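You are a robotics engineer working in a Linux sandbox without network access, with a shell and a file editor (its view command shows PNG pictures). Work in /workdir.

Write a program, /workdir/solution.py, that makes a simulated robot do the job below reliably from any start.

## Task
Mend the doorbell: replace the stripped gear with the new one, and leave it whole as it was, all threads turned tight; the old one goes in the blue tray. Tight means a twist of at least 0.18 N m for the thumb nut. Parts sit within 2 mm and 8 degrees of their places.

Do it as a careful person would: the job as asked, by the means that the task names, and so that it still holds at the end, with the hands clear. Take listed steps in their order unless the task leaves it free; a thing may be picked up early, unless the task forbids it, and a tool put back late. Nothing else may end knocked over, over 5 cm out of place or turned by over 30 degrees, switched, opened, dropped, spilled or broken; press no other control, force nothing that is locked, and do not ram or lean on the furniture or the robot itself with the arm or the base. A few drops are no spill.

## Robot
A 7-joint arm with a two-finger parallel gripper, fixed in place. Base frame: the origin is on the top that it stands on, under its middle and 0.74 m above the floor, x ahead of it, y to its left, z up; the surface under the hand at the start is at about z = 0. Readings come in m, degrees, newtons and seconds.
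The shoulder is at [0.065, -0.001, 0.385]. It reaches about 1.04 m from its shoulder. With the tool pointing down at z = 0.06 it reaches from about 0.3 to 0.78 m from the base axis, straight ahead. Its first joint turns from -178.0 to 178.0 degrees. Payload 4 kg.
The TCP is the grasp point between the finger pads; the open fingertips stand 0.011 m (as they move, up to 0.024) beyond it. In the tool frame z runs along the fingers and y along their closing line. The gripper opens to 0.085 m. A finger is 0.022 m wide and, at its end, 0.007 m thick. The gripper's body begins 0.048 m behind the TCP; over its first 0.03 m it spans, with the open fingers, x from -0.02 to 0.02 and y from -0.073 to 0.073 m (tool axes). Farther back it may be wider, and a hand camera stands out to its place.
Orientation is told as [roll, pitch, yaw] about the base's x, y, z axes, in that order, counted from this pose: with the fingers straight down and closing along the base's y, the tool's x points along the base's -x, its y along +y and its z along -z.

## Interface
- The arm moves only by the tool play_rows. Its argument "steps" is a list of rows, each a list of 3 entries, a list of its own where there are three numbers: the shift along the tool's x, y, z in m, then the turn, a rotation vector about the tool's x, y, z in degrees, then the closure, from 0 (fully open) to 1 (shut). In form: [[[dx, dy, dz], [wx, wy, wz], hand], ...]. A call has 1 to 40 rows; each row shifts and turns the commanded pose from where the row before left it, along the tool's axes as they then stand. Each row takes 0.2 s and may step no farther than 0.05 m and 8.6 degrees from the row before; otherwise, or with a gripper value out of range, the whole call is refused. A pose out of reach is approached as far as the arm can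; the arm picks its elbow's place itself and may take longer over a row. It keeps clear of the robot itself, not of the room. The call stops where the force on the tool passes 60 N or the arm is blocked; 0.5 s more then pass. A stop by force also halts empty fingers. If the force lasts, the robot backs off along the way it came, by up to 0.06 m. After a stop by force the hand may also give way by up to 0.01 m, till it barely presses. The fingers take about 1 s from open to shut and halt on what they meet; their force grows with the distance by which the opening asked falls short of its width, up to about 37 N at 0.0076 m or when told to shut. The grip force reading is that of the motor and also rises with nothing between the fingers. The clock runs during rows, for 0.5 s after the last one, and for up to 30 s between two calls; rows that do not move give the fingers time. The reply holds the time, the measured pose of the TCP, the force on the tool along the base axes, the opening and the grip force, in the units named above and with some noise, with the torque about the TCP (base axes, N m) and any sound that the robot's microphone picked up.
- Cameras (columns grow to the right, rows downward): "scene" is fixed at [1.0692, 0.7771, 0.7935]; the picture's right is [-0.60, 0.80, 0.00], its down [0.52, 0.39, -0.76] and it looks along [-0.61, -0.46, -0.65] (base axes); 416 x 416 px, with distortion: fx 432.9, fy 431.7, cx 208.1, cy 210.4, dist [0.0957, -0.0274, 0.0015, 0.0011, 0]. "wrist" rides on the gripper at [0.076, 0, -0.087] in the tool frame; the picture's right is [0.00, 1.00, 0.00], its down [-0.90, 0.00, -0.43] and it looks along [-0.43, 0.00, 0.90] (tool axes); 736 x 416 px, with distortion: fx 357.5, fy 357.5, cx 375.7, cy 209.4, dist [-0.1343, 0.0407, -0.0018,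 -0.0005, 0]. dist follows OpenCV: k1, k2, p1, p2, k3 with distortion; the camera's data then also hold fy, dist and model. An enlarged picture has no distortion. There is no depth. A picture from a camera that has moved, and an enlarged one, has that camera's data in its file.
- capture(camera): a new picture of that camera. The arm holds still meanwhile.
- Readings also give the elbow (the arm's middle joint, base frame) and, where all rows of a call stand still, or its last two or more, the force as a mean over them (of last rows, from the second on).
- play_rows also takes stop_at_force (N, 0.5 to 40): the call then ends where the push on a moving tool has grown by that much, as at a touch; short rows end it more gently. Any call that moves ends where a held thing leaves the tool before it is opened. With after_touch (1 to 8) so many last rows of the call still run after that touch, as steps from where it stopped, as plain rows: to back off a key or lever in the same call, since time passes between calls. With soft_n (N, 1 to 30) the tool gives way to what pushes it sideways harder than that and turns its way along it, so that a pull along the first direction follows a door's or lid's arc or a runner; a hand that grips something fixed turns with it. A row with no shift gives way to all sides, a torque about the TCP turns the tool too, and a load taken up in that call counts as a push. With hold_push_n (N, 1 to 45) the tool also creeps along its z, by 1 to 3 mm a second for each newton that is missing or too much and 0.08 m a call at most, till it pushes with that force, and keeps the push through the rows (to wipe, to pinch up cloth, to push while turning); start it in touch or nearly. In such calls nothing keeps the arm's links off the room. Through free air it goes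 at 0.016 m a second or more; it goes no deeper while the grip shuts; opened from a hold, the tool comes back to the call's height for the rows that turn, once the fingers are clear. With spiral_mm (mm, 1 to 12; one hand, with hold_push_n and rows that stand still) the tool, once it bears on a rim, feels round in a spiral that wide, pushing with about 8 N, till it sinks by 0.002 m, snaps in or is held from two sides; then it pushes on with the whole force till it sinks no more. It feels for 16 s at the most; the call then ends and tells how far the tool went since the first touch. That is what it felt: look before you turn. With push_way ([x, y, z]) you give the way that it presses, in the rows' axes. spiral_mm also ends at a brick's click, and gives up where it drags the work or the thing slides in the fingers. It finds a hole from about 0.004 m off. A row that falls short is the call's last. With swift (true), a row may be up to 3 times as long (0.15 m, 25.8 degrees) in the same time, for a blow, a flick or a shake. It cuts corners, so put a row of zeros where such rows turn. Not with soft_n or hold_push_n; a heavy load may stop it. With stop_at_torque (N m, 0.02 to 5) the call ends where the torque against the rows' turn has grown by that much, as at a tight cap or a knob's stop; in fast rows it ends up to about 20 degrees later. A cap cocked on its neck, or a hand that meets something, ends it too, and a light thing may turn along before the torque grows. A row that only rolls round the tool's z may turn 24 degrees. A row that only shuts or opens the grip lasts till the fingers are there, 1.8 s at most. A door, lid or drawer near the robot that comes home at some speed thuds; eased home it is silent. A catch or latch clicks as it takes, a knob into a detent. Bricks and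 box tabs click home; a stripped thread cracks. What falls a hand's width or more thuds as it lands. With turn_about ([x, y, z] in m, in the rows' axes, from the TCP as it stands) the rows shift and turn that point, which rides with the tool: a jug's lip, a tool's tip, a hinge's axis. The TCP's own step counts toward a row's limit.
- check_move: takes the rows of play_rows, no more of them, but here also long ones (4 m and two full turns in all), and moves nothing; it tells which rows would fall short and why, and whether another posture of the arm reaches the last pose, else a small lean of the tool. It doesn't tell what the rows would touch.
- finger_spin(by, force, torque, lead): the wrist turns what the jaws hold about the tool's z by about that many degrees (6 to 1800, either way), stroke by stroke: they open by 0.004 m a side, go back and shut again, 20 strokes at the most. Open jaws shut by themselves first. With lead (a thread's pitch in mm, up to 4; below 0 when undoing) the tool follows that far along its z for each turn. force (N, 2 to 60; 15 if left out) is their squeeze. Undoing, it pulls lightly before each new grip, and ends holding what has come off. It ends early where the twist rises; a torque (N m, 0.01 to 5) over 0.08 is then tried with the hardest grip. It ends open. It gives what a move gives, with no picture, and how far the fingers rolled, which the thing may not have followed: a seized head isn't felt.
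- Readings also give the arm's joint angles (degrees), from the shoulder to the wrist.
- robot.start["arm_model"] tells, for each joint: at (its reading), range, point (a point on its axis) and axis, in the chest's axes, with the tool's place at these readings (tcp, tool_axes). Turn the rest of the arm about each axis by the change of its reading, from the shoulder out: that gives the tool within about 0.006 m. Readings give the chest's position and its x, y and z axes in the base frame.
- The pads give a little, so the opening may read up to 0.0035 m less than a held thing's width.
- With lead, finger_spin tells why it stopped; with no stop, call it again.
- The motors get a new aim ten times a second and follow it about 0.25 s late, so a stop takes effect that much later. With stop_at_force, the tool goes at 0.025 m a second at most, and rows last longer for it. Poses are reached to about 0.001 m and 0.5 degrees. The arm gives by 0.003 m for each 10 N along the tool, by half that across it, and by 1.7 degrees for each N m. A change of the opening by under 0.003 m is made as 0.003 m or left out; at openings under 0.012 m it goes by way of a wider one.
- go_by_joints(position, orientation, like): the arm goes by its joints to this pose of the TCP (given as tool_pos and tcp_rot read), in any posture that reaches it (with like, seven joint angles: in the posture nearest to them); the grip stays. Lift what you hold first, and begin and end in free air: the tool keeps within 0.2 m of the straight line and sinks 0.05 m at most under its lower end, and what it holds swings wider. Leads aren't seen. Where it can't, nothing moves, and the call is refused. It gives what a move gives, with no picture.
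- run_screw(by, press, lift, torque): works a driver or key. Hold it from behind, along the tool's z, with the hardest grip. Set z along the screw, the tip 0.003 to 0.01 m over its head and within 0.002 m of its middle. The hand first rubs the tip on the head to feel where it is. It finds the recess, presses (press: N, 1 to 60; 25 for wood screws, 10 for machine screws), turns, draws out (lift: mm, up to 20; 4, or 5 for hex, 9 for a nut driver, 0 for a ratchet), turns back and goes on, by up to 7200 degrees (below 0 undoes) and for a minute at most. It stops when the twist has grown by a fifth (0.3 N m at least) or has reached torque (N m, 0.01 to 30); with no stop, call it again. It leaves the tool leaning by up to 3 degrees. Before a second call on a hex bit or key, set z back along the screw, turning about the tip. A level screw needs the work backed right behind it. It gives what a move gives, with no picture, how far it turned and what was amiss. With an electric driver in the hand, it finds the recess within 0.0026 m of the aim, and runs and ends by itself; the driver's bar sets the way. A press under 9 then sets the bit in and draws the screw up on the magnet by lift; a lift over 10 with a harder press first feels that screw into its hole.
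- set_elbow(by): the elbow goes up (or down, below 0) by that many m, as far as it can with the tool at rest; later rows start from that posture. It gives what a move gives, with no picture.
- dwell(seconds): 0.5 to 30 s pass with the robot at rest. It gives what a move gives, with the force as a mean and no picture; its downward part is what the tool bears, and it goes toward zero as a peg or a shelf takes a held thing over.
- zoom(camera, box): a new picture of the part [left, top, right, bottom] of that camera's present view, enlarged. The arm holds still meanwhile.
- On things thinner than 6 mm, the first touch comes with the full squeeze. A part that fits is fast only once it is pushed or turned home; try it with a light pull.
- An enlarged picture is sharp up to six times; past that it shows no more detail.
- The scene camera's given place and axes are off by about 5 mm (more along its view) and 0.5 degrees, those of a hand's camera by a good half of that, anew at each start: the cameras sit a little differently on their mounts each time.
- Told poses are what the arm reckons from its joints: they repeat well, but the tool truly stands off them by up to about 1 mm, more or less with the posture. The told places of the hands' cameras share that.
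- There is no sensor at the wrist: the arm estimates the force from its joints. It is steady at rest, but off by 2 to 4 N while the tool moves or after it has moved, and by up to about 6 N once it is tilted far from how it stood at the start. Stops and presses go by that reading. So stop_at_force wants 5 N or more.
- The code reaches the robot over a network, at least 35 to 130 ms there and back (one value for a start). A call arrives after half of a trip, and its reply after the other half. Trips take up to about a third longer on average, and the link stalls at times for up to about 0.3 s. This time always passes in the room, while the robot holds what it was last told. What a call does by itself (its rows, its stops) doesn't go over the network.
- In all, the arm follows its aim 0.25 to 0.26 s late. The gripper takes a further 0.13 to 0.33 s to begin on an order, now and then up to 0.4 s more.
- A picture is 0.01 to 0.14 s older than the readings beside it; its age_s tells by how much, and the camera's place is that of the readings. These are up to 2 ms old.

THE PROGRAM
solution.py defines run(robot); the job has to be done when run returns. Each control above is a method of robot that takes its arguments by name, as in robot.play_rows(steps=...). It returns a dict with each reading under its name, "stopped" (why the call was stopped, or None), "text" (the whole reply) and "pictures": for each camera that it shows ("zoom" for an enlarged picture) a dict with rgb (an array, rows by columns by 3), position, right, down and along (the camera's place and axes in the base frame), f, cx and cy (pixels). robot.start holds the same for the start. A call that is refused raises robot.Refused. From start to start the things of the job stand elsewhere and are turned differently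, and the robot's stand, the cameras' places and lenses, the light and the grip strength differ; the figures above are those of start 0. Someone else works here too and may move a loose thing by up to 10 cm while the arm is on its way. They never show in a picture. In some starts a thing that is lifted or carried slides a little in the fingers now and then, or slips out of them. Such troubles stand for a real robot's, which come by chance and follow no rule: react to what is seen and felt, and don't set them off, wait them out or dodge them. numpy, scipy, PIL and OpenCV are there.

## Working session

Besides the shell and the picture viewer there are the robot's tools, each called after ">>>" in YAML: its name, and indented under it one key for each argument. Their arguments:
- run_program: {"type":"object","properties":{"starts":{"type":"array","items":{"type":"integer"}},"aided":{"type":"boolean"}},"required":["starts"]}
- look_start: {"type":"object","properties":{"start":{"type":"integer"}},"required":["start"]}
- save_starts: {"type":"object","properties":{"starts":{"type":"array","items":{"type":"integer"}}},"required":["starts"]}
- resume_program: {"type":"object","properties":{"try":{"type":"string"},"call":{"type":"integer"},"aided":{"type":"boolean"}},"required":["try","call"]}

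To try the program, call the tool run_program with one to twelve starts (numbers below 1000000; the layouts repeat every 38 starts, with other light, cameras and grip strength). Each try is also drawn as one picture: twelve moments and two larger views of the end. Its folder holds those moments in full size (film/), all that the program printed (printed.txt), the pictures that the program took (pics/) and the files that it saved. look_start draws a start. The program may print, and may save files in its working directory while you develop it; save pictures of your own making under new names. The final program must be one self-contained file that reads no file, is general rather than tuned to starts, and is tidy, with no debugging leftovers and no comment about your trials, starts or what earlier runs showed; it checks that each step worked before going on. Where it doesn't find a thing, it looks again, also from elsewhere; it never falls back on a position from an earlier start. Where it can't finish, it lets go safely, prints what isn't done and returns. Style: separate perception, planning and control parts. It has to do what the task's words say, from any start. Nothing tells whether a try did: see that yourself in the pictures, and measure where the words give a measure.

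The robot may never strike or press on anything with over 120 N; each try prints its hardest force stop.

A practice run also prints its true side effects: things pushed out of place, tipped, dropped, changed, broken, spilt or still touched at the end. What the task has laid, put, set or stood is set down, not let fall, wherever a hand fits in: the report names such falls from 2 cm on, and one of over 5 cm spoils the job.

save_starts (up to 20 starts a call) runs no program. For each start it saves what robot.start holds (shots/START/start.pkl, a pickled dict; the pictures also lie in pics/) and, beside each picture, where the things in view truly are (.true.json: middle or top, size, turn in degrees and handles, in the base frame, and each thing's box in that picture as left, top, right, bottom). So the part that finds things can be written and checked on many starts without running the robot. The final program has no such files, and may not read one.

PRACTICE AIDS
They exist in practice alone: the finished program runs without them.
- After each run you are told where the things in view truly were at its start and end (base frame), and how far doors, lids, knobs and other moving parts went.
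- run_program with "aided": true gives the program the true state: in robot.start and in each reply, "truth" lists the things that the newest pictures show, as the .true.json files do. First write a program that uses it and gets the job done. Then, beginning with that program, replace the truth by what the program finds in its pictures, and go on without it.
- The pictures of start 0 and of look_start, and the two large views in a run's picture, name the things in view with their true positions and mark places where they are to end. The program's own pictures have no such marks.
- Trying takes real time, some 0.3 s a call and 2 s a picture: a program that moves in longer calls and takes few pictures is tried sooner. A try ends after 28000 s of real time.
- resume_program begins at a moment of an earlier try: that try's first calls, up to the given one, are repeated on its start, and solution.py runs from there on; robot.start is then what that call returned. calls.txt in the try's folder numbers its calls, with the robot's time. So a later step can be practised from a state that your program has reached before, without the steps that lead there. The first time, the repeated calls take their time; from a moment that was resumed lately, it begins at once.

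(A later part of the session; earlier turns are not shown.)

View /workdir/dev/m0.png

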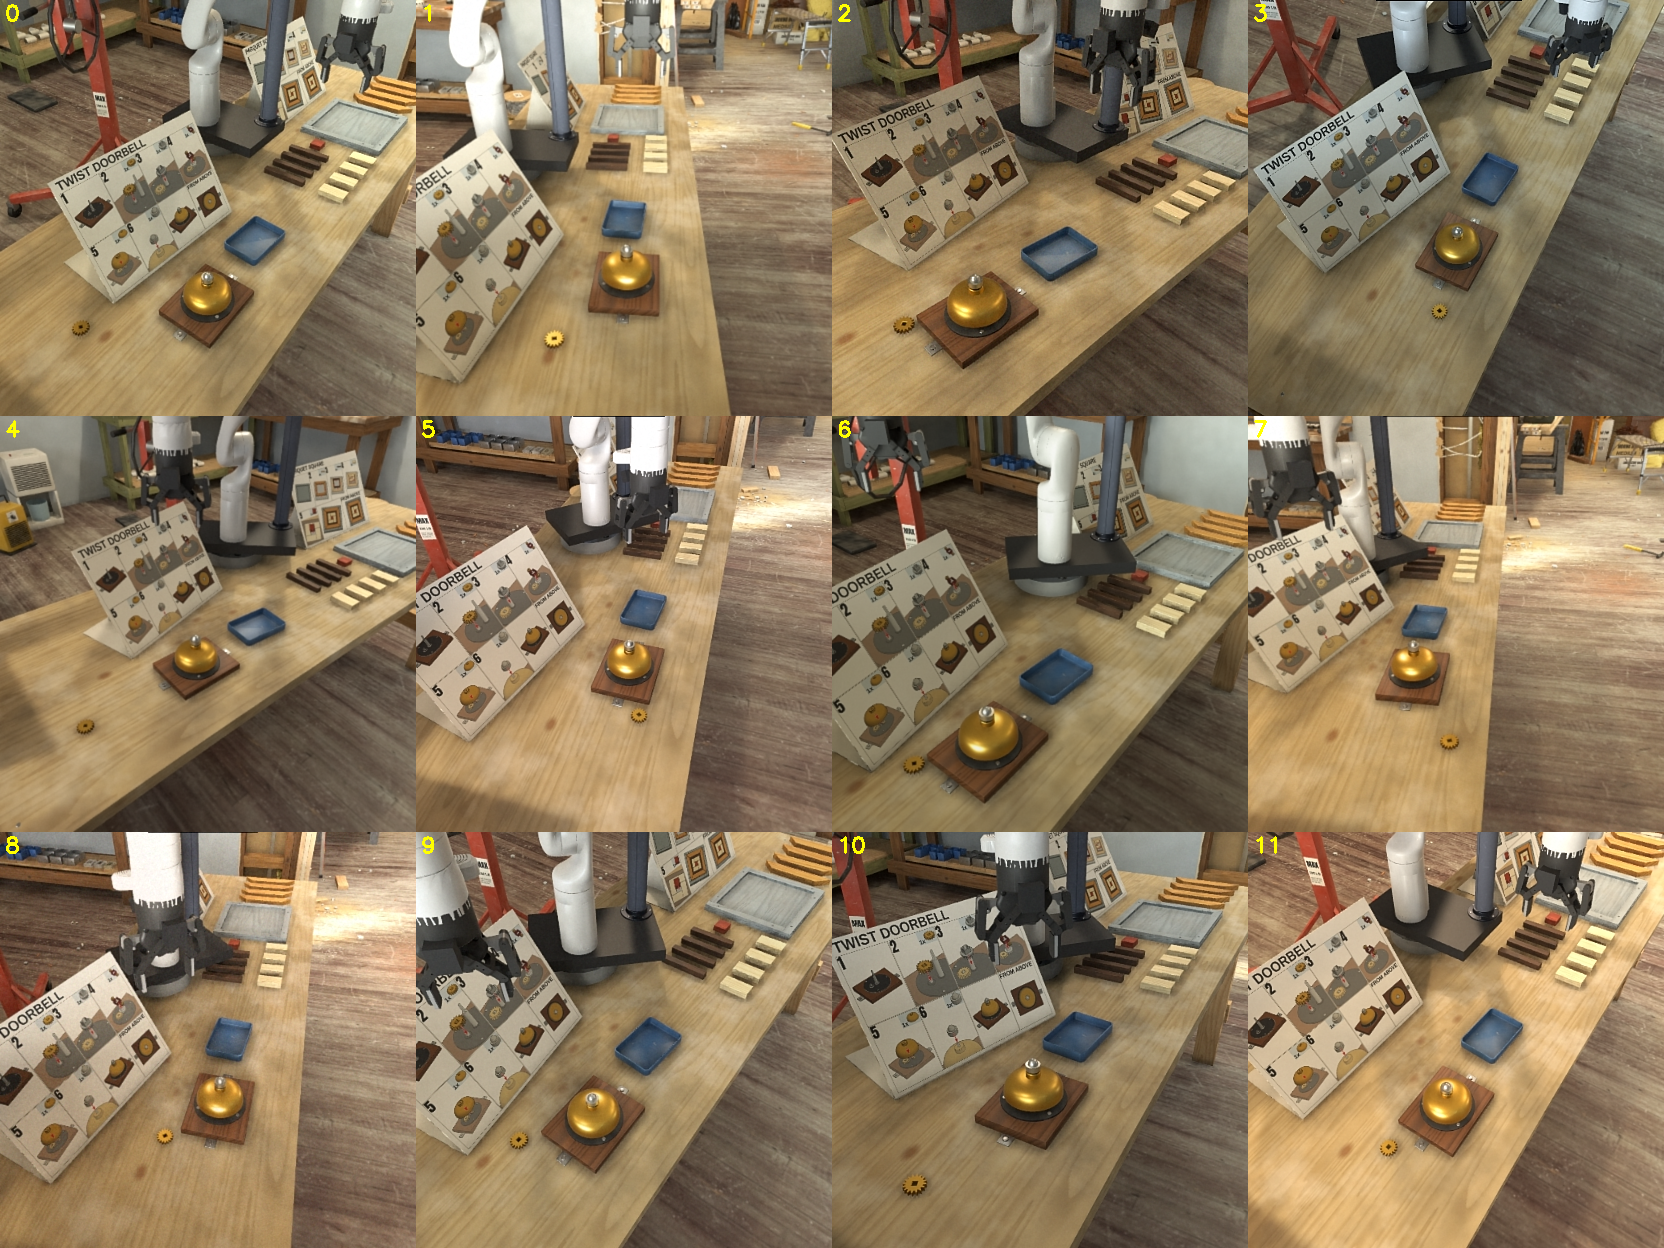

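View /workdir/dev/m1.png

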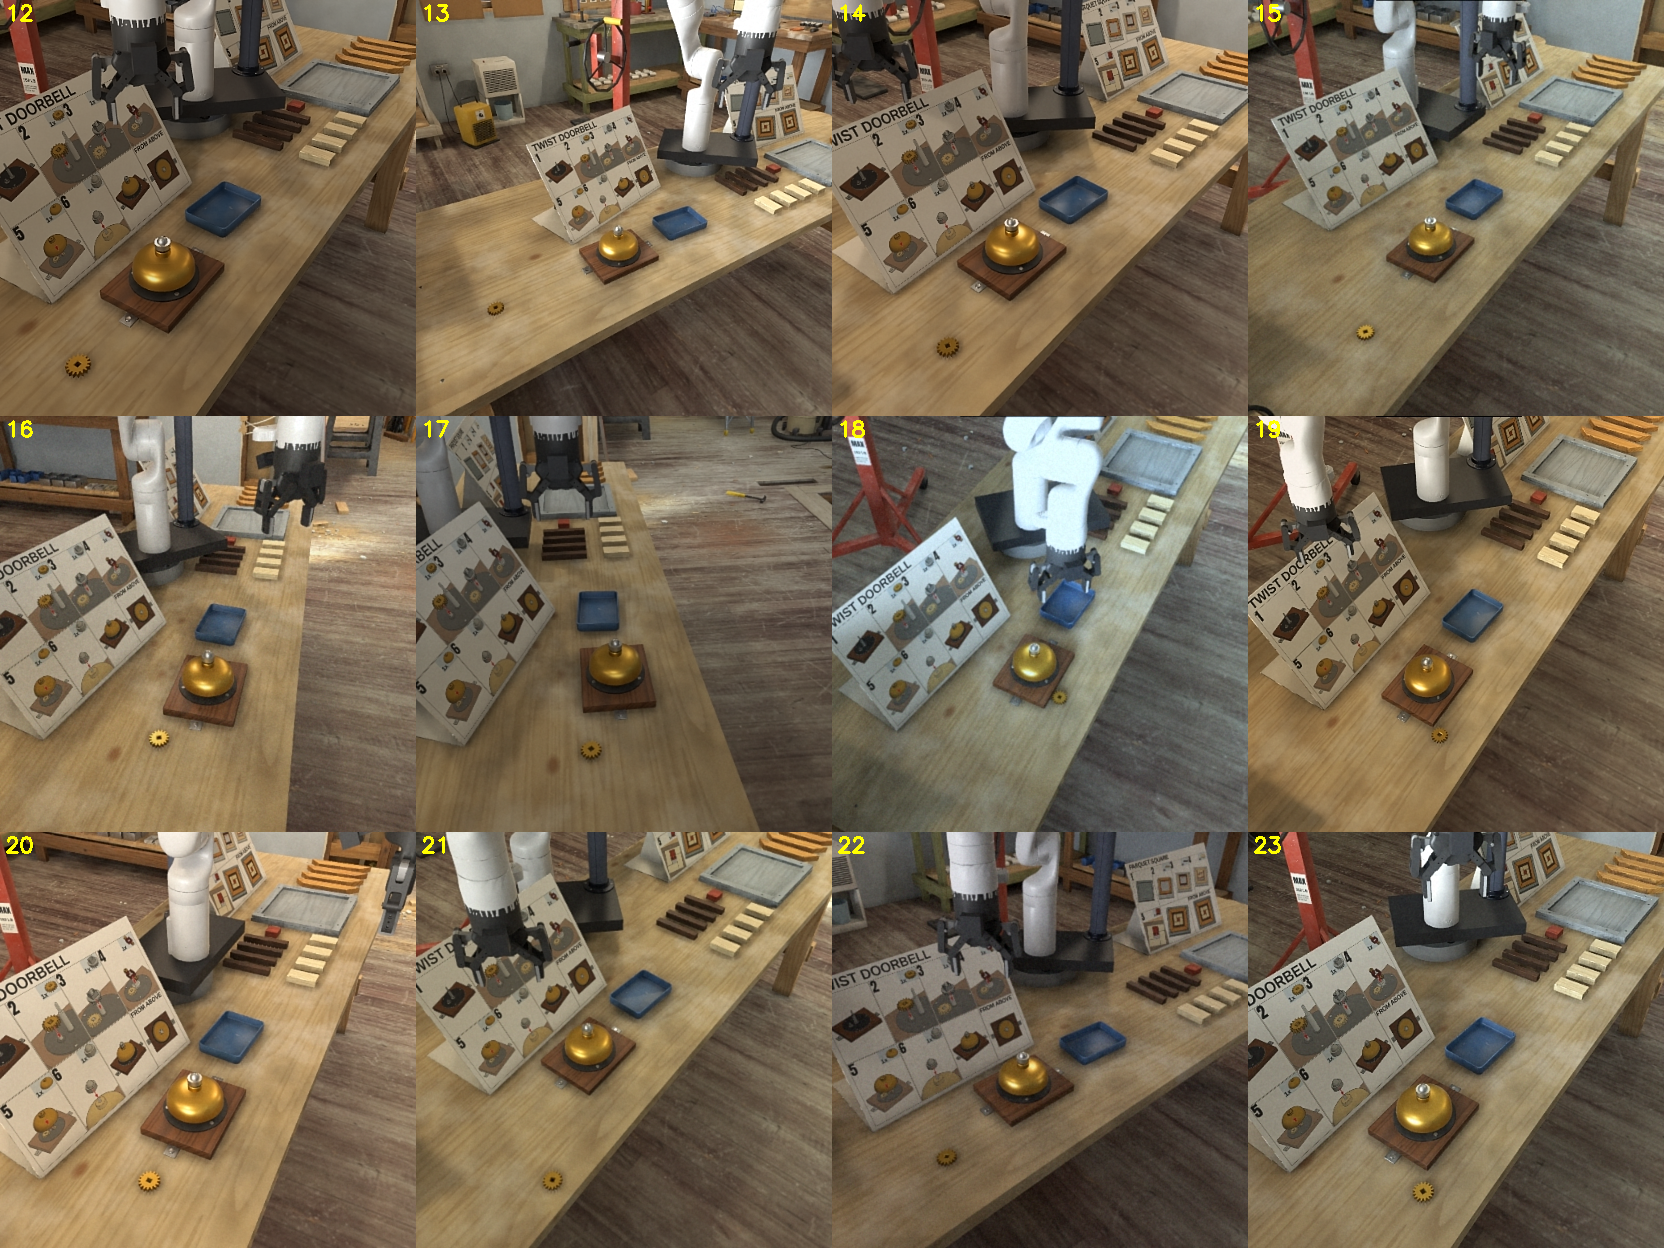

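View /workdir/dev/m2.png

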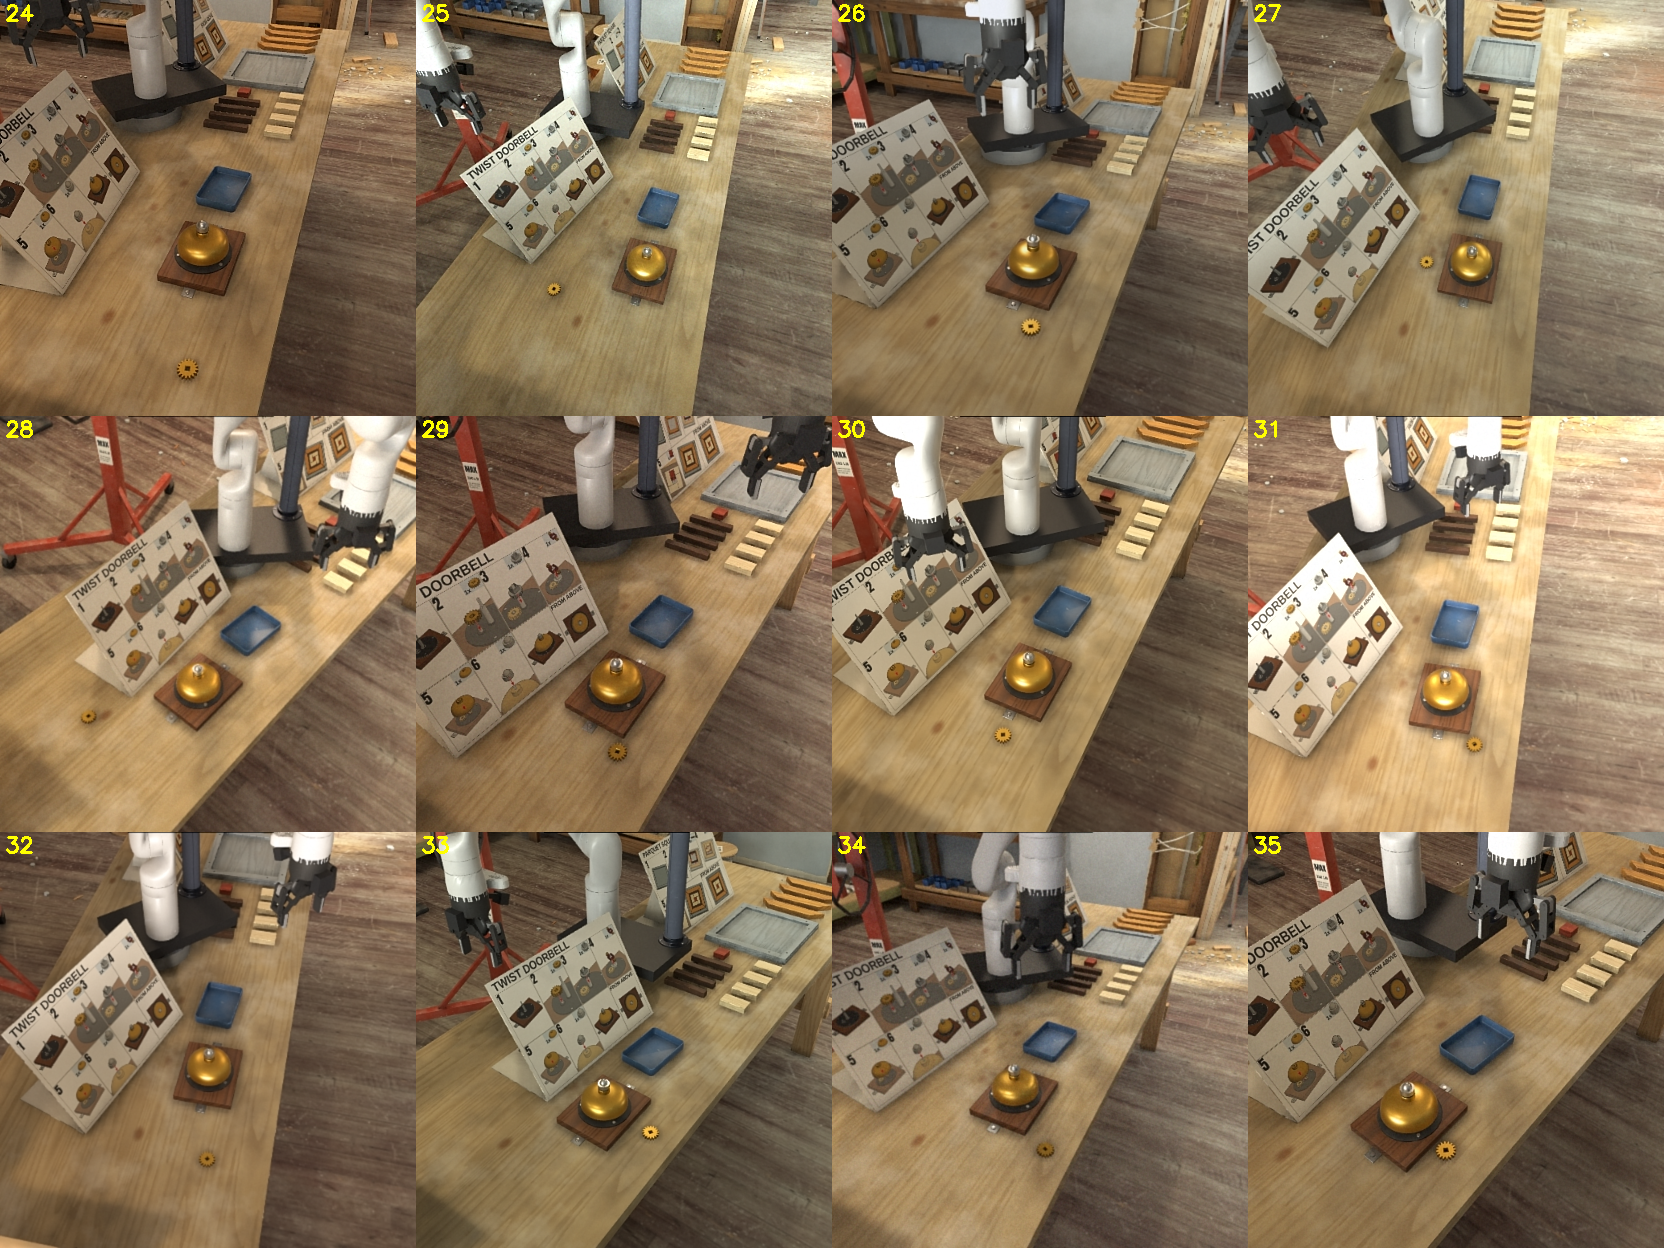

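```bash
cd /workdir; cat > solution.py <<'E'
def run(robot):
    for box in ([0,30,220,250],[0,100,80,180],[50,80,130,160],[100,60,180,140],[20,170,100,250],[70,150,150,230],[130,110,210,190],[130,200,270,320],[170,215,230,275],[50,320,110,380]):
        r=robot.zoom(camera="scene",box=box)
        print(r['text'], r['pictures']['zoom']['rgb'].shape, {k:v for k,v in r['pictures']['zoom'].items() if k!='rgb'})
E
```

```text
(no output)
```

>>> run_program:
  starts: [10]
  aided: true

```text
start 10: the program ran to its end; ended at 1 s after 10 calls; force stops 0; side effects: none; picture: runs/004_start10/film.png
truly, at the start (base frame, m): new gear middle [0.687, -0.348, 0.004], turned -108.0 degrees; brass gong middle [0.566, -0.127, 0.059], turned 135.0 degrees; thumb nut middle [0.566, -0.127, 0.094], turned 135.0 degrees; scrap top [0.389, 0.021, 0.004], turned 131.0 degrees; leaflet middle [0.292, -0.223, 0.133], turned 118.0 degrees; blue tray middle [0.389, 0.021, 0.013], turned 131.0 degrees
truly, at the end (base frame, m): new gear middle [0.687, -0.348, 0.004], turned -108.0 degrees; brass gong middle [0.566, -0.127, 0.059], turned 135.0 degrees; thumb nut middle [0.566, -0.127, 0.094], turned 135.0 degrees; scrap top [0.389, 0.021, 0.004], turned 131.0 degrees; leaflet middle [0.292, -0.223, 0.133], turned 118.0 degrees; blue tray middle [0.389, 0.021, 0.013], turned 131.0 degrees
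: array([ 0.5351, -0.1584, -0.8298]), 'along': array([-0.7957,  0.2356, -0.558 ]), 'f': 2712.2, 'cx': 1076.3, 'cy': 573.7, 'age_s': 0.052}
5.22 times; it has an f, cx and cy of its own (416, 416, 3) {'position': array([ 1.2514, -0.315 ,  0.6216]), 'right': array([0.2839, 0.9589, 0.    ]), 'down': array([ 0.5351, -0.1584, -0.8298]), 'along': array([-0.7957,  0.2356, -0.558 ]), 'f': 2709.5, 'cx': 819.6, 'cy': 678.1, 'age_s': 0.056}
5.22 times; it has an f, cx and cy of its own (416, 416, 3) {'position': array([ 1.2514, -0.315 ,  0.6216]), 'right': array([0.2839, 0.9589, 0.    ]), 'down': array([ 0.5351, -0.1584, -0.8298]), 'along': array([-0.7957,  0.2356, -0.558 ]), 'f': 2712.2, 'cx': 562.0, 'cy': 782.7, 'age_s': 0.069}
5.21 times; it has an f, cx and cy of its own (416, 416, 3) {'position': array([ 1.2514, -0.315 ,  0.6216]), 'right': array([0.2839, 0.9589, 0.    ]), 'down': array([ 0.5351, -0.1584, -0.8298]), 'along': array([-0.7957,  0.2356, -0.558 ]), 'f': 2704.1, 'cx': 972.9, 'cy': 210.2, 'age_s': 0.083}
5.19 times; it has an f, cx and cy of its own (416, 416, 3) {'position': array([ 1.2514, -0.315 ,  0.6216]), 'right': array([0.2839, 0.9589, 0.    ]), 'down': array([ 0.5351, -0.1584, -0.8298]), 'along': array([-0.7957,  0.2356, -0.558 ]), 'f': 2696.0, 'cx': 715.0, 'cy': 314.0, 'age_s': 0.086}
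5.20 times; it has an f, cx and cy of its own (416, 416, 3) {'position': array([ 1.2514, -0.315 ,  0.6216]), 'right': array([0.2839, 0.9589, 0.    ]), 'down': array([ 0.5351, -0.1584, -0.8298]), 'along': array([-0.7957,  0.2356, -0.558 ]), 'f': 2701.4, 'cx': 405.7, 'cy': 522.2, 'age_s': 0.117}
2.98 times; it has an f, cx and cy of its own (416, 416, 3) {'position': array([ 1.2514, -0.315 ,  0.6216]), 'right': array([0.2839, 0.9589, 0.    ]), 'down': array([ 0.5351, -0.1584, -0.8298]), 'along': array([-0.7957,  0.2356, -0.558 ]), 'f': 1545.8, 'cx': 232.0, 'cy': 60.6, 'age_s': 0.054}
6.93 times; it has an f, cx and cy of its own (416, 416, 3) {'position': array([ 1.2514, -0.315 ,  0.6216]), 'right': array([0.2839, 0.9589, 0.    ]), 'down': array([ 0.5351, -0.1584, -0.8298]), 'along': array([-0.7957,  0.2356, -0.558 ]), 'f': 3599.4, 'cx': 264.0, 'cy': -32.3, 'age_s': 0.077}
7.01 times; it has an f, cx and cy of its own (416, 416, 3) {'position': array([ 1.2514, -0.315 ,  0.6216]), 'right': array([0.2839, 0.9589, 0.    ]), 'down': array([ 0.5351, -0.1584, -0.8298]), 'along': array([-0.7957,  0.2356, -0.558 ]), 'f': 3638.3, 'cx': 1094.6, 'cy': -759.7, 'age_s': 0.101}
```

```bash
cd /workdir; ls runs/004_start10 runs/004_start10/*; cat > dev/mont.py <<'E'
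import sys,cv2,numpy as np
out,cols,scale=sys.argv[1],int(sys.argv[2]),float(sys.argv[3])
ims=[cv2.imread(f) for f in sys.argv[4:]]
ims=[cv2.resize(i,None,fx=scale,fy=scale,interpolation=cv2.INTER_CUBIC if scale>1 else cv2.INTER_AREA) for i in ims]
h=max(i.shape[0] for i in ims);w=max(i.shape[1] for i in ims)
o=[]
for i,f in zip(ims,sys.argv[4:]):
    c=np.zeros((h,w,3),np.uint8);c[:i.shape[0],:i.shape[1]]=i
    cv2.putText(c,'/'.join(f.split('/')[-3::2]),(3,12),0,0.4,(0,255,255),1);o.append(c)
while len(o)%cols:o.append(np.zeros((h,w,3),np.uint8))
cv2.imwrite(out,np.vstack([np.hstack(o[k:k+cols]) for k in range(0,len(o),cols)]))
E
python3 dev/mont.py dev/a.png 4 1 runs/004_start10/pics/*zoom.png
```

```text
runs/004_start10/calls.txt
runs/004_start10/film.png
runs/004_start10/printed.txt
runs/004_start10/solution.py

runs/004_start10:
calls.txt
film
film.png
pics
printed.txt
solution.py

runs/004_start10/film:
00_0s.png
01_0s.png
02_0s.png
03_0s.png
04_0s.png
05_0s.png
06_1s.png
07_1s.png
08_1s.png
09_1s.png
10_1s.png
11_1s.png

runs/004_start10/pics:
000_scene.json
000_scene.png
000_wrist.json
000_wrist.png
001_zoom.json
001_zoom.png
002_zoom.json
002_zoom.png
003_zoom.json
003_zoom.png
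004_zoom.json
004_zoom.png
005_zoom.json
005_zoom.png
006_zoom.json
006_zoom.png
007_zoom.json
007_zoom.png
008_zoom.json
008_zoom.png
009_zoom.json
009_zoom.png
010_zoom.json
010_zoom.png
```

View /workdir/dev/a.png

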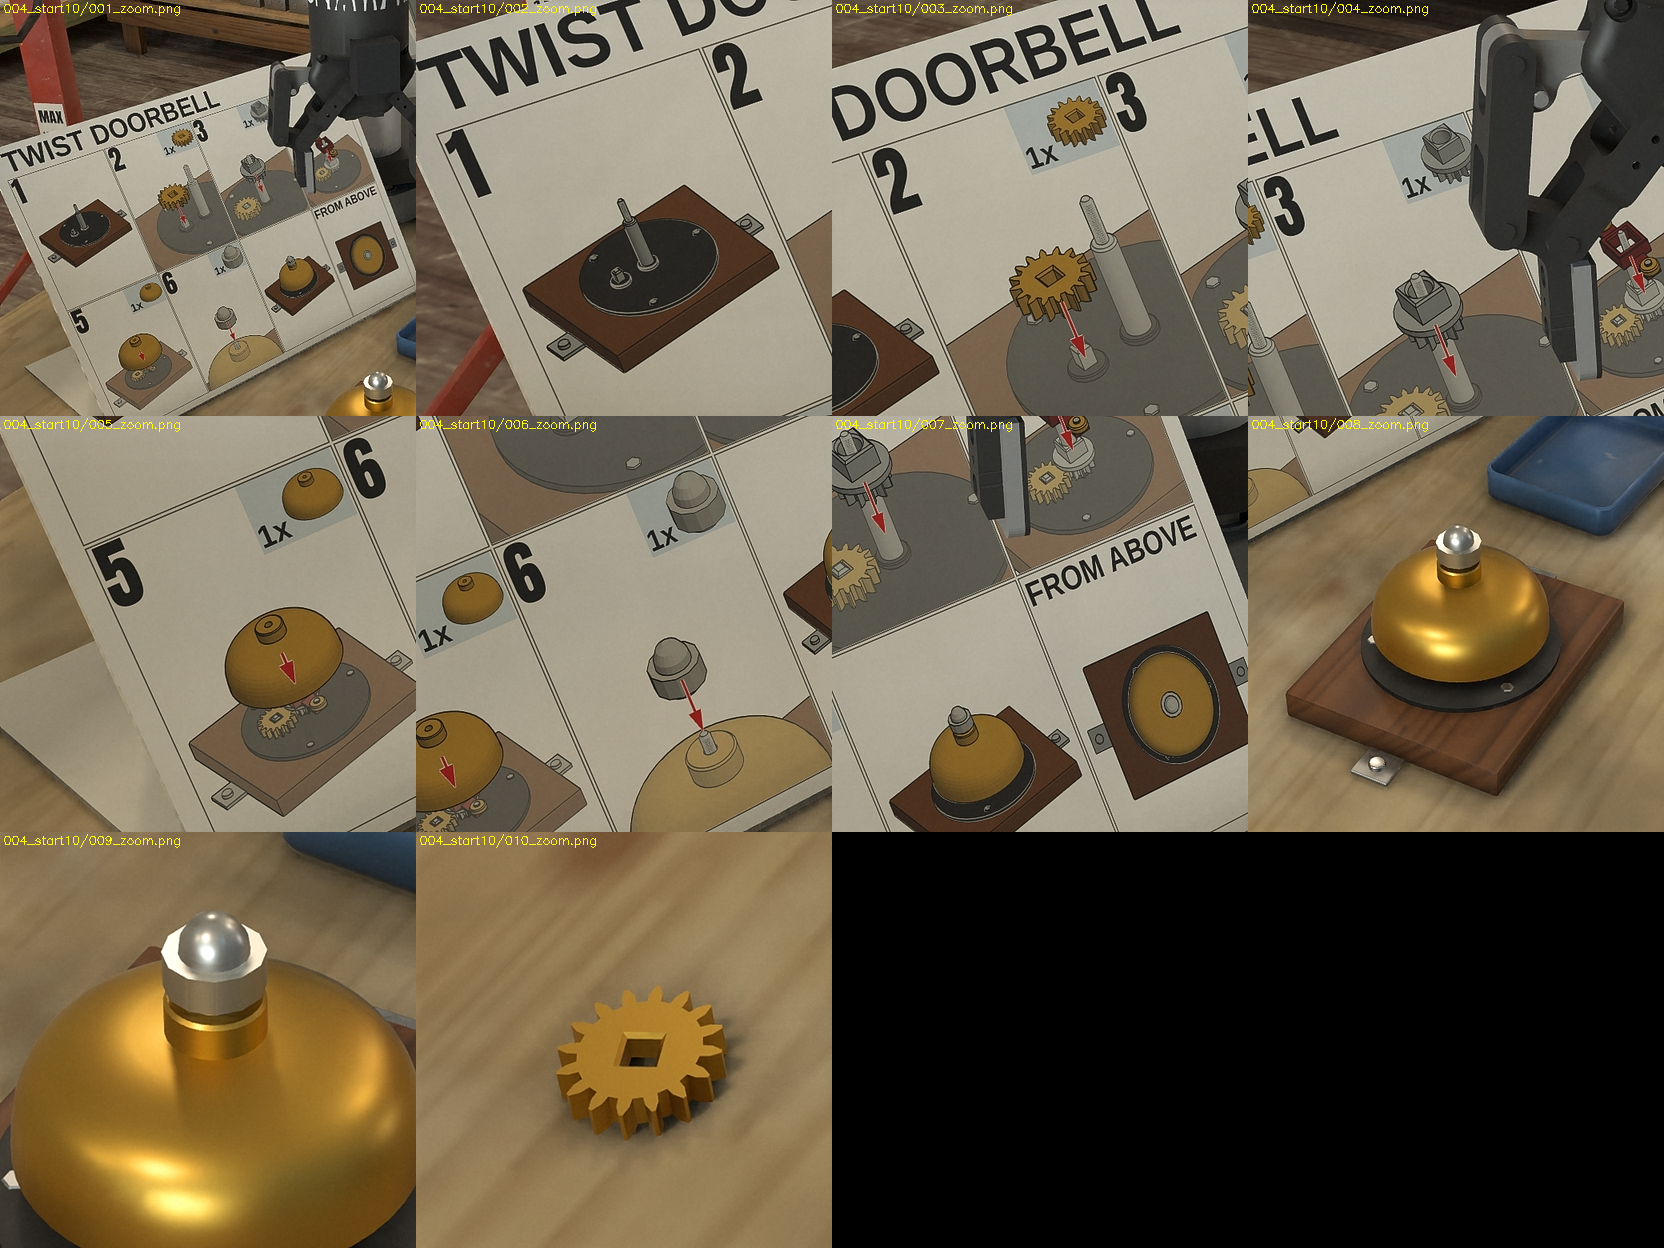

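```bash
cd /workdir; cat > dev/lib.py <<'E'
import numpy as np, cv2, math, pickle
from scipy.spatial.transform import Rotation as Rot
R0=np.diag([-1.,1,-1])
def R_of(rpy): return Rot.from_euler('xyz',rpy,degrees=True).as_matrix()@R0
def down(yaw,tilt=0): return Rot.from_euler('z',yaw,degrees=True).as_matrix()@Rot.from_euler('y',-tilt,degrees=True).as_matrix()@R0
def clos(w): return float(np.clip(1-w/0.085,0,1))
class Arm:
    def __init__(s,robot,hand=0.):
        s.r=robot; s.last=robot.start; s.hand=hand; s.sync()
    def sync(s):
        s.p=np.array(s.last['tool_pos']); s.R=R_of(s.last['tcp_rot'])
    def log(s,tag,r):
        s.last=r
        print(tag,'t',r['time'],'p',r['tool_pos'],'rot',r['tcp_rot'],'F',r['ft_force'],'T',r['ft_torque'],'w',r['gripper_width'],'g',r['grasp_force'],'STOP' if r['stopped'] else '',r['stopped'] or '', [k for k in r if k not in s.r.start])
        return r
    def rows(s,p,R,step=0.04,turn=8.,hand=None):
        if hand is not None: s.hand=hand
        p=np.array(p,float)
        rv=Rot.from_matrix(s.R.T@R).as_rotvec()
        n=max(1,int(math.ceil(max(np.linalg.norm(p-s.p)/step,np.degrees(np.linalg.norm(rv))/turn))))
        d=(p-s.p)/n; dR=Rot.from_rotvec(rv/n).as_matrix(); out=[]; Rc=s.R.copy()
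        for i in range(n):
            out.append([(Rc.T@d).tolist(),np.degrees(rv/n).tolist(),s.hand]); Rc=Rc@dR
        s.p=p; s.R=R.copy()
        return out
    def move(s,p,R=None,step=0.04,turn=8.,hand=None,tag='move',still=0,**kw):
        R=s.R if R is None else R
        rows=s.rows(p,R,step,turn,hand)+[[[0,0,0],[0,0,0],s.hand]]*still
        for i in range(0,len(rows),40):
            r=s.r.play_rows(steps=rows[i:i+40],**kw); s.log(tag+str(np.round(p,4)),r)
            if r['stopped']: s.sync(); break
        return r
    def grip(s,hand,n=2):
        s.hand=hand
        return s.log('grip',s.r.play_rows(steps=[[[0,0,0],[0,0,0],hand]]*n))
def proj(pic,P):
    v=np.asarray(P,float)-pic['position']; z=v@pic['along']
    x=v@pic['right']/z; y=v@pic['down']/z
    if 'dist' in pic:
        k1,k2,p1,p2,k3=pic['dist']; r2=x*x+y*y; g=1+k1*r2+k2*r2*r2+k3*r2**3
        x,y=x*g+2*p1*x*y+p2*(r2+2*x*x),y*g+p1*(r2+2*y*y)+2*p2*x*y
    return np.stack([pic['cx']+pic['f']*x,pic['cy']+pic.get('fy',pic['f'])*y],-1)
def truth(r,name):
    for t in r.get('truth',[]):
        if t['name']==name: return t
def zoom_at(robot,cam,pic,P,half):
    u,v=proj(pic,P); H,W=pic['rgb'].shape[:2]
    hw=half*W/H
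    return robot.zoom(camera=cam,box=[max(0,u-hw),max(0,v-half),min(W,u+hw),min(H,v+half)])
E
cat > dev/e1.py <<'E'
def run(robot):
    a=Arm(robot)
    n=np.array(truth(robot.start,'thumb nut')['centre'])
    a.move([a.p[0],a.p[1],0.36])
    a.move([n[0],n[1],0.36],down(0))
    r=a.move([n[0],n[1],0.20],down(0))
    print(r['text'], r.keys(), r['pictures'].keys())
    r=a.move([n[0],n[1],0.135],down(0))
    r=robot.capture(camera='wrist'); print(r['text'])
    z=zoom_at(robot,'wrist',r['pictures']['wrist'],n,50); print(z['text'],{k:v for k,v in z['pictures']['zoom'].items() if k!='rgb'})
    for w in (0.06,0.04,0.02,0.0,0.04):
        a.grip(clos(w),1)
        r=robot.capture(camera='wrist')
    r=a.move([n[0],n[1],0.086+0.024],step=0.01,stop_at_force=8)
    r=robot.capture(camera='wrist')
    z=zoom_at(robot,'scene',robot.start['pictures']['scene'],n,35)
    r=robot.finger_spin(by=-360,force=30,lead=-1.0); a.log('spin',r); print(r['text'])
    z=zoom_at(robot,'scene',robot.start['pictures']['scene'],n,35); print(z['truth'])
E
cat dev/lib.py dev/e1.py > solution.py
```

```text
(no output)
```

>>> run_program:
  starts: [10]
  aided: true

```text
start 10: the program ran to its end; ended at 42 s after 21 calls; force stops 0; side effects: none; picture: runs/005_start10/film.png
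truly, at the start (base frame, m): new gear middle [0.687, -0.348, 0.004], turned -108.0 degrees; brass gong middle [0.566, -0.127, 0.059], turned 135.0 degrees; thumb nut middle [0.566, -0.127, 0.094], turned 135.0 degrees; scrap top [0.389, 0.021, 0.004], turned 131.0 degrees; leaflet middle [0.292, -0.223, 0.133], turned 118.0 degrees; blue tray middle [0.389, 0.021, 0.013], turned 131.0 degrees
truly, at the end (base frame, m): new gear middle [0.687, -0.348, 0.004], turned -108.0 degrees; brass gong middle [0.566, -0.127, 0.059], turned 135.0 degrees; thumb nut middle [0.566, -0.127, 0.095], turned 135.0 degrees; scrap top [0.389, 0.021, 0.004], turned 131.0 degrees; blue tray middle [0.389, 0.021, 0.013], turned 131.0 degrees; leaflet middle [0.292, -0.223, 0.133], turned 118.0 degrees
 1462.3, 'cx': 368.3, 'cy': 52.7, 'age_s': 0.037}
grip t 5.6 p [0.5656, -0.1269, 0.1352] rot [0.0, 0.0, 0.0] F [-0.9, 0.8, 0.2] T [0.15, 0.03, 0.24] w 0.0604 g 0.1   ['mean force', "joints allow a turn about the tool's z of"]
grip t 7.1 p [0.5655, -0.1268, 0.1352] rot [0.0, 0.0, 0.0] F [-0.8, 0.8, 0.2] T [0.16, 0.04, 0.24] w 0.0404 g 0.0   ['mean force', "joints allow a turn about the tool's z of"]
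grip t 8.5 p [0.5655, -0.1268, 0.1351] rot [0.0, 0.0, 0.0] F [-0.9, 0.7, 0.2] T [0.15, 0.05, 0.23] w 0.0204 g 0.0   ['mean force', "joints allow a turn about the tool's z of"]
grip t 10.0 p [0.5655, -0.1268, 0.1351] rot [0.0, 0.0, 0.0] F [-0.8, 0.7, 0.2] T [0.16, 0.05, 0.24] w 0.0 g 27.8   ['mean force', "joints allow a turn about the tool's z of"]
grip t 11.6 p [0.5655, -0.1268, 0.1351] rot [0.0, 0.0, 0.0] F [-0.7, 0.7, 0.2] T [0.15, 0.06, 0.23] w 0.04 g 0.1   ['mean force', "joints allow a turn about the tool's z of"]
move[ 0.566 -0.127  0.11 ] t 13.3 p [0.5658, -0.1269, 0.1097] rot [0.0, 0.1, 0.0] F [0.3, 1.8, -1.7] T [-0.35, 0.15, 0.2] w 0.04 g 0.1   ["joints allow a turn about the tool's z of"]
spin t 42.0 p [0.5649, -0.1278, 0.1107] rot [-0.1, 0.1, -179.8] F [-0.8, -0.1, -1.6] T [-0.06, 0.02, 0.22] w 0.0389 g 0.0   ['mean force', 'fingers rolled', 'strokes']
time: 42.0
tool_pos: [0.5649, -0.1278, 0.1107]
tcp_rot: [-0.1, 0.1, -179.8]
ft_force: [-0.8, -0.1, -1.6]
mean force: [-0.82, -0.07, -1.59]
ft_torque: [-0.06, 0.02, 0.22]
gripper_width: 0.0389
grasp_force: 0.0
joint angles: [-17.6, 49.3, -5.2, 90.7, 6.0, 40.2, 9.8]
elbow: [0.362, -0.1021, 0.659]
chest position: [-0.0, 0.0, 0.3848]
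chest axes: [[1.0, 0.0, 0.0], [0.0, 1.0, 0.0], [0.0, 0.0, 1.0]]
fingers rolled: -360.0
strokes: 3
[{'name': 'new gear', 'centre': [0.687, -0.348, 0.004], 'size': [0.036, 0.036, 0.008], 'yaw': -108.0, 'tilt': 0, 'foot_top_z': [0.0, 0.008]}, {'name': 'brass gong', 'centre': [0.566, -0.127, 0.059], 'size': [0.106, 0.106, 0.046], 'yaw': 135.0, 'tilt': 0, 'foot_top_z': [0.036, 0.082]}, {'name': 'thumb nut', 'centre': [0.566, -0.127, 0.095], 'size': [0.026, 0.026, 0.024], 'yaw': 135.0, 'tilt': 0, 'foot_top_z': [0.083, 0.107]}, {'name': 'scrap', 'top': [0.389, 0.021, 0.004], 'size': [0.134, 0.094], 'yaw': 131.0}, {'name': 'blue tray', 'centre': [0.389, 0.021, 0.013], 'size': [0.14, 0.1, 0.025], 'yaw': 131.0, 'tilt': 0, 'foot_top_z': [0.0, 0.025]}, {'name': 'leaflet', 'centre': [0.292, -0.223, 0.133], 'size': [0.42, 0.193, 0.265], 'yaw': 118.0, 'tilt': 0, 'foot_top_z': [0.0, 0.265]}]
```

```bash
cd /workdir; cut -c1-260 runs/005_start10/printed.txt | head -48; cat runs/005_start10/calls.txt | cut -c1-200; ls runs/005_start10/pics/*.png; python3 dev/mont.py dev/a.png 2 1 runs/005_start10/pics/00[1-9]*.png runs/005_start10/pics/01*.png
```

```text
move[ 0.5284 -0.1264  0.36  ] t 1.0 p [0.5279, -0.1262, 0.3603] rot [-0.1, -0.1, 0.0] F [0.0, -0.4, -0.8] T [-0.06, 0.05, 0.03] w 0.0852 g 0.1   ["joints allow a turn about the tool's z of"]
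move[ 0.566 -0.127  0.36 ] t 1.7 p [0.5655, -0.1265, 0.3601] rot [-0.1, 0.2, 0.0] F [-1.9, 0.0, -2.0] T [-0.13, -0.06, 0.21] w 0.0852 g 0.0   ["joints allow a turn about the tool's z of"]
move[ 0.566 -0.127  0.2  ] t 3.1 p [0.5656, -0.1274, 0.1998] rot [0.0, 0.1, 0.0] F [-2.0, 0.0, 1.8] T [-0.15, -0.12, 0.21] w 0.0852 g 0.1   ["joints allow a turn about the tool's z of"]
time: 3.1
tool_pos: [0.5656, -0.1274, 0.1998]
tcp_rot: [0.0, 0.1, 0.0]
ft_force: [-2.0, 0.0, 1.8]
ft_torque: [-0.15, -0.12, 0.21]
gripper_width: 0.0852
grasp_force: 0.1
joint angles: [10.8, 46.4, 43.8, 88.6, -35.5, 59.7, -137.5]
elbow: [0.364, 0.051, 0.6721]
joints allow a turn about the tool's z of: [50.0, -360.0]
chest position: [-0.0, 0.0, 0.3848]
chest axes: [[1.0, 0.0, 0.0], [0.0, 1.0, 0.0], [0.0, 0.0, 1.0]] dict_keys(['stopped', 'text', 'time', 'tool_pos', 'tcp_rot', 'ft_force', 'ft_torque', 'gripper_width', 'grasp_force', 'joint angles', 'elbow', "joints allow a turn about the tool's z of", 'chest p
move[ 0.566 -0.127  0.135] t 4.1 p [0.5658, -0.1268, 0.1342] rot [0.0, 0.1, 0.0] F [-0.6, 0.8, 0.2] T [0.14, 0.03, 0.2] w 0.0852 g 0.1   ["joints allow a turn about the tool's z of"]
taken
4.09 times; it has an f, cx and cy of its own {'position': array([ 0.4884, -0.1268,  0.2213]), 'right': array([ 1.e-04,  1.e+00, -2.e-04]), 'down': array([0.9025, 0.    , 0.4306]), 'along': array([ 4.306e-01, -2.000e-04, -9.025e-01]), 'f': 1462.3, 'cx': 368.3,
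grip t 5.6 p [0.5656, -0.1269, 0.1352] rot [0.0, 0.0, 0.0] F [-0.9, 0.8, 0.2] T [0.15, 0.03, 0.24] w 0.0604 g 0.1   ['mean force', "joints allow a turn about the tool's z of"]
grip t 7.1 p [0.5655, -0.1268, 0.1352] rot [0.0, 0.0, 0.0] F [-0.8, 0.8, 0.2] T [0.16, 0.04, 0.24] w 0.0404 g 0.0   ['mean force', "joints allow a turn about the tool's z of"]
grip t 8.5 p [0.5655, -0.1268, 0.1351] rot [0.0, 0.0, 0.0] F [-0.9, 0.7, 0.2] T [0.15, 0.05, 0.23] w 0.0204 g 0.0   ['mean force', "joints allow a turn about the tool's z of"]
grip t 10.0 p [0.5655, -0.1268, 0.1351] rot [0.0, 0.0, 0.0] F [-0.8, 0.7, 0.2] T [0.16, 0.05, 0.24] w 0.0 g 27.8   ['mean force', "joints allow a turn about the tool's z of"]
grip t 11.6 p [0.5655, -0.1268, 0.1351] rot [0.0, 0.0, 0.0] F [-0.7, 0.7, 0.2] T [0.15, 0.06, 0.23] w 0.04 g 0.1   ['mean force', "joints allow a turn about the tool's z of"]
move[ 0.566 -0.127  0.11 ] t 13.3 p [0.5658, -0.1269, 0.1097] rot [0.0, 0.1, 0.0] F [0.3, 1.8, -1.7] T [-0.35, 0.15, 0.2] w 0.04 g 0.1   ["joints allow a turn about the tool's z of"]
spin t 42.0 p [0.5649, -0.1278, 0.1107] rot [-0.1, 0.1, -179.8] F [-0.8, -0.1, -1.6] T [-0.06, 0.02, 0.22] w 0.0389 g 0.0   ['mean force', 'fingers rolled', 'strokes']
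time: 42.0
tool_pos: [0.5649, -0.1278, 0.1107]
tcp_rot: [-0.1, 0.1, -179.8]
ft_force: [-0.8, -0.1, -1.6]
mean force: [-0.82, -0.07, -1.59]
ft_torque: [-0.06, 0.02, 0.22]
gripper_width: 0.0389
grasp_force: 0.0
joint angles: [-17.6, 49.3, -5.2, 90.7, 6.0, 40.2, 9.8]
elbow: [0.362, -0.1021, 0.659]
chest position: [-0.0, 0.0, 0.3848]
chest axes: [[1.0, 0.0, 0.0], [0.0, 1.0, 0.0], [0.0, 0.0, 1.0]]
fingers rolled: -360.0
strokes: 3
[{'name': 'new gear', 'centre': [0.687, -0.348, 0.004], 'size': [0.036, 0.036, 0.008], 'yaw': -108.0, 'tilt': 0, 'foot_top_z': [0.0, 0.008]}, {'name': 'brass gong', 'centre': [0.566, -0.127, 0.059], 'size': [0.106, 0.106, 0.046], 'yaw': 135.0, 'tilt': 0, 'foot
1 1.0 s play_rows
2 1.7 s play_rows
3 3.1 s play_rows
4 4.1 s play_rows
5 4.2 s capture
6 4.2 s zoom
7 5.6 s play_rows
8 5.7 s capture
9 7.1 s play_rows
10 7.1 s capture
11 8.5 s play_rows
12 8.6 s capture
13 10.0 s play_rows
14 10.1 s capture
15 11.6 s play_rows
16 11.7 s capture
17 13.3 s play_rows
18 13.3 s capture
19 13.4 s zoom
20 42.0 s finger_spin
21 42.1 s zoom
runs/005_start10/pics/000_scene.png
runs/005_start10/pics/000_wrist.png
runs/005_start10/pics/005_wrist.png
runs/005_start10/pics/006_zoom.png
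runs/005_start10/pics/009_wrist.png
runs/005_start10/pics/011_wrist.png
runs/005_start10/pics/013_wrist.png
runs/005_start10/pics/015_wrist.png
runs/005_start10/pics/018_wrist.png
runs/005_start10/pics/020_wrist.png
runs/005_start10/pics/021_zoom.png
runs/005_start10/pics/024_zoom.png
```

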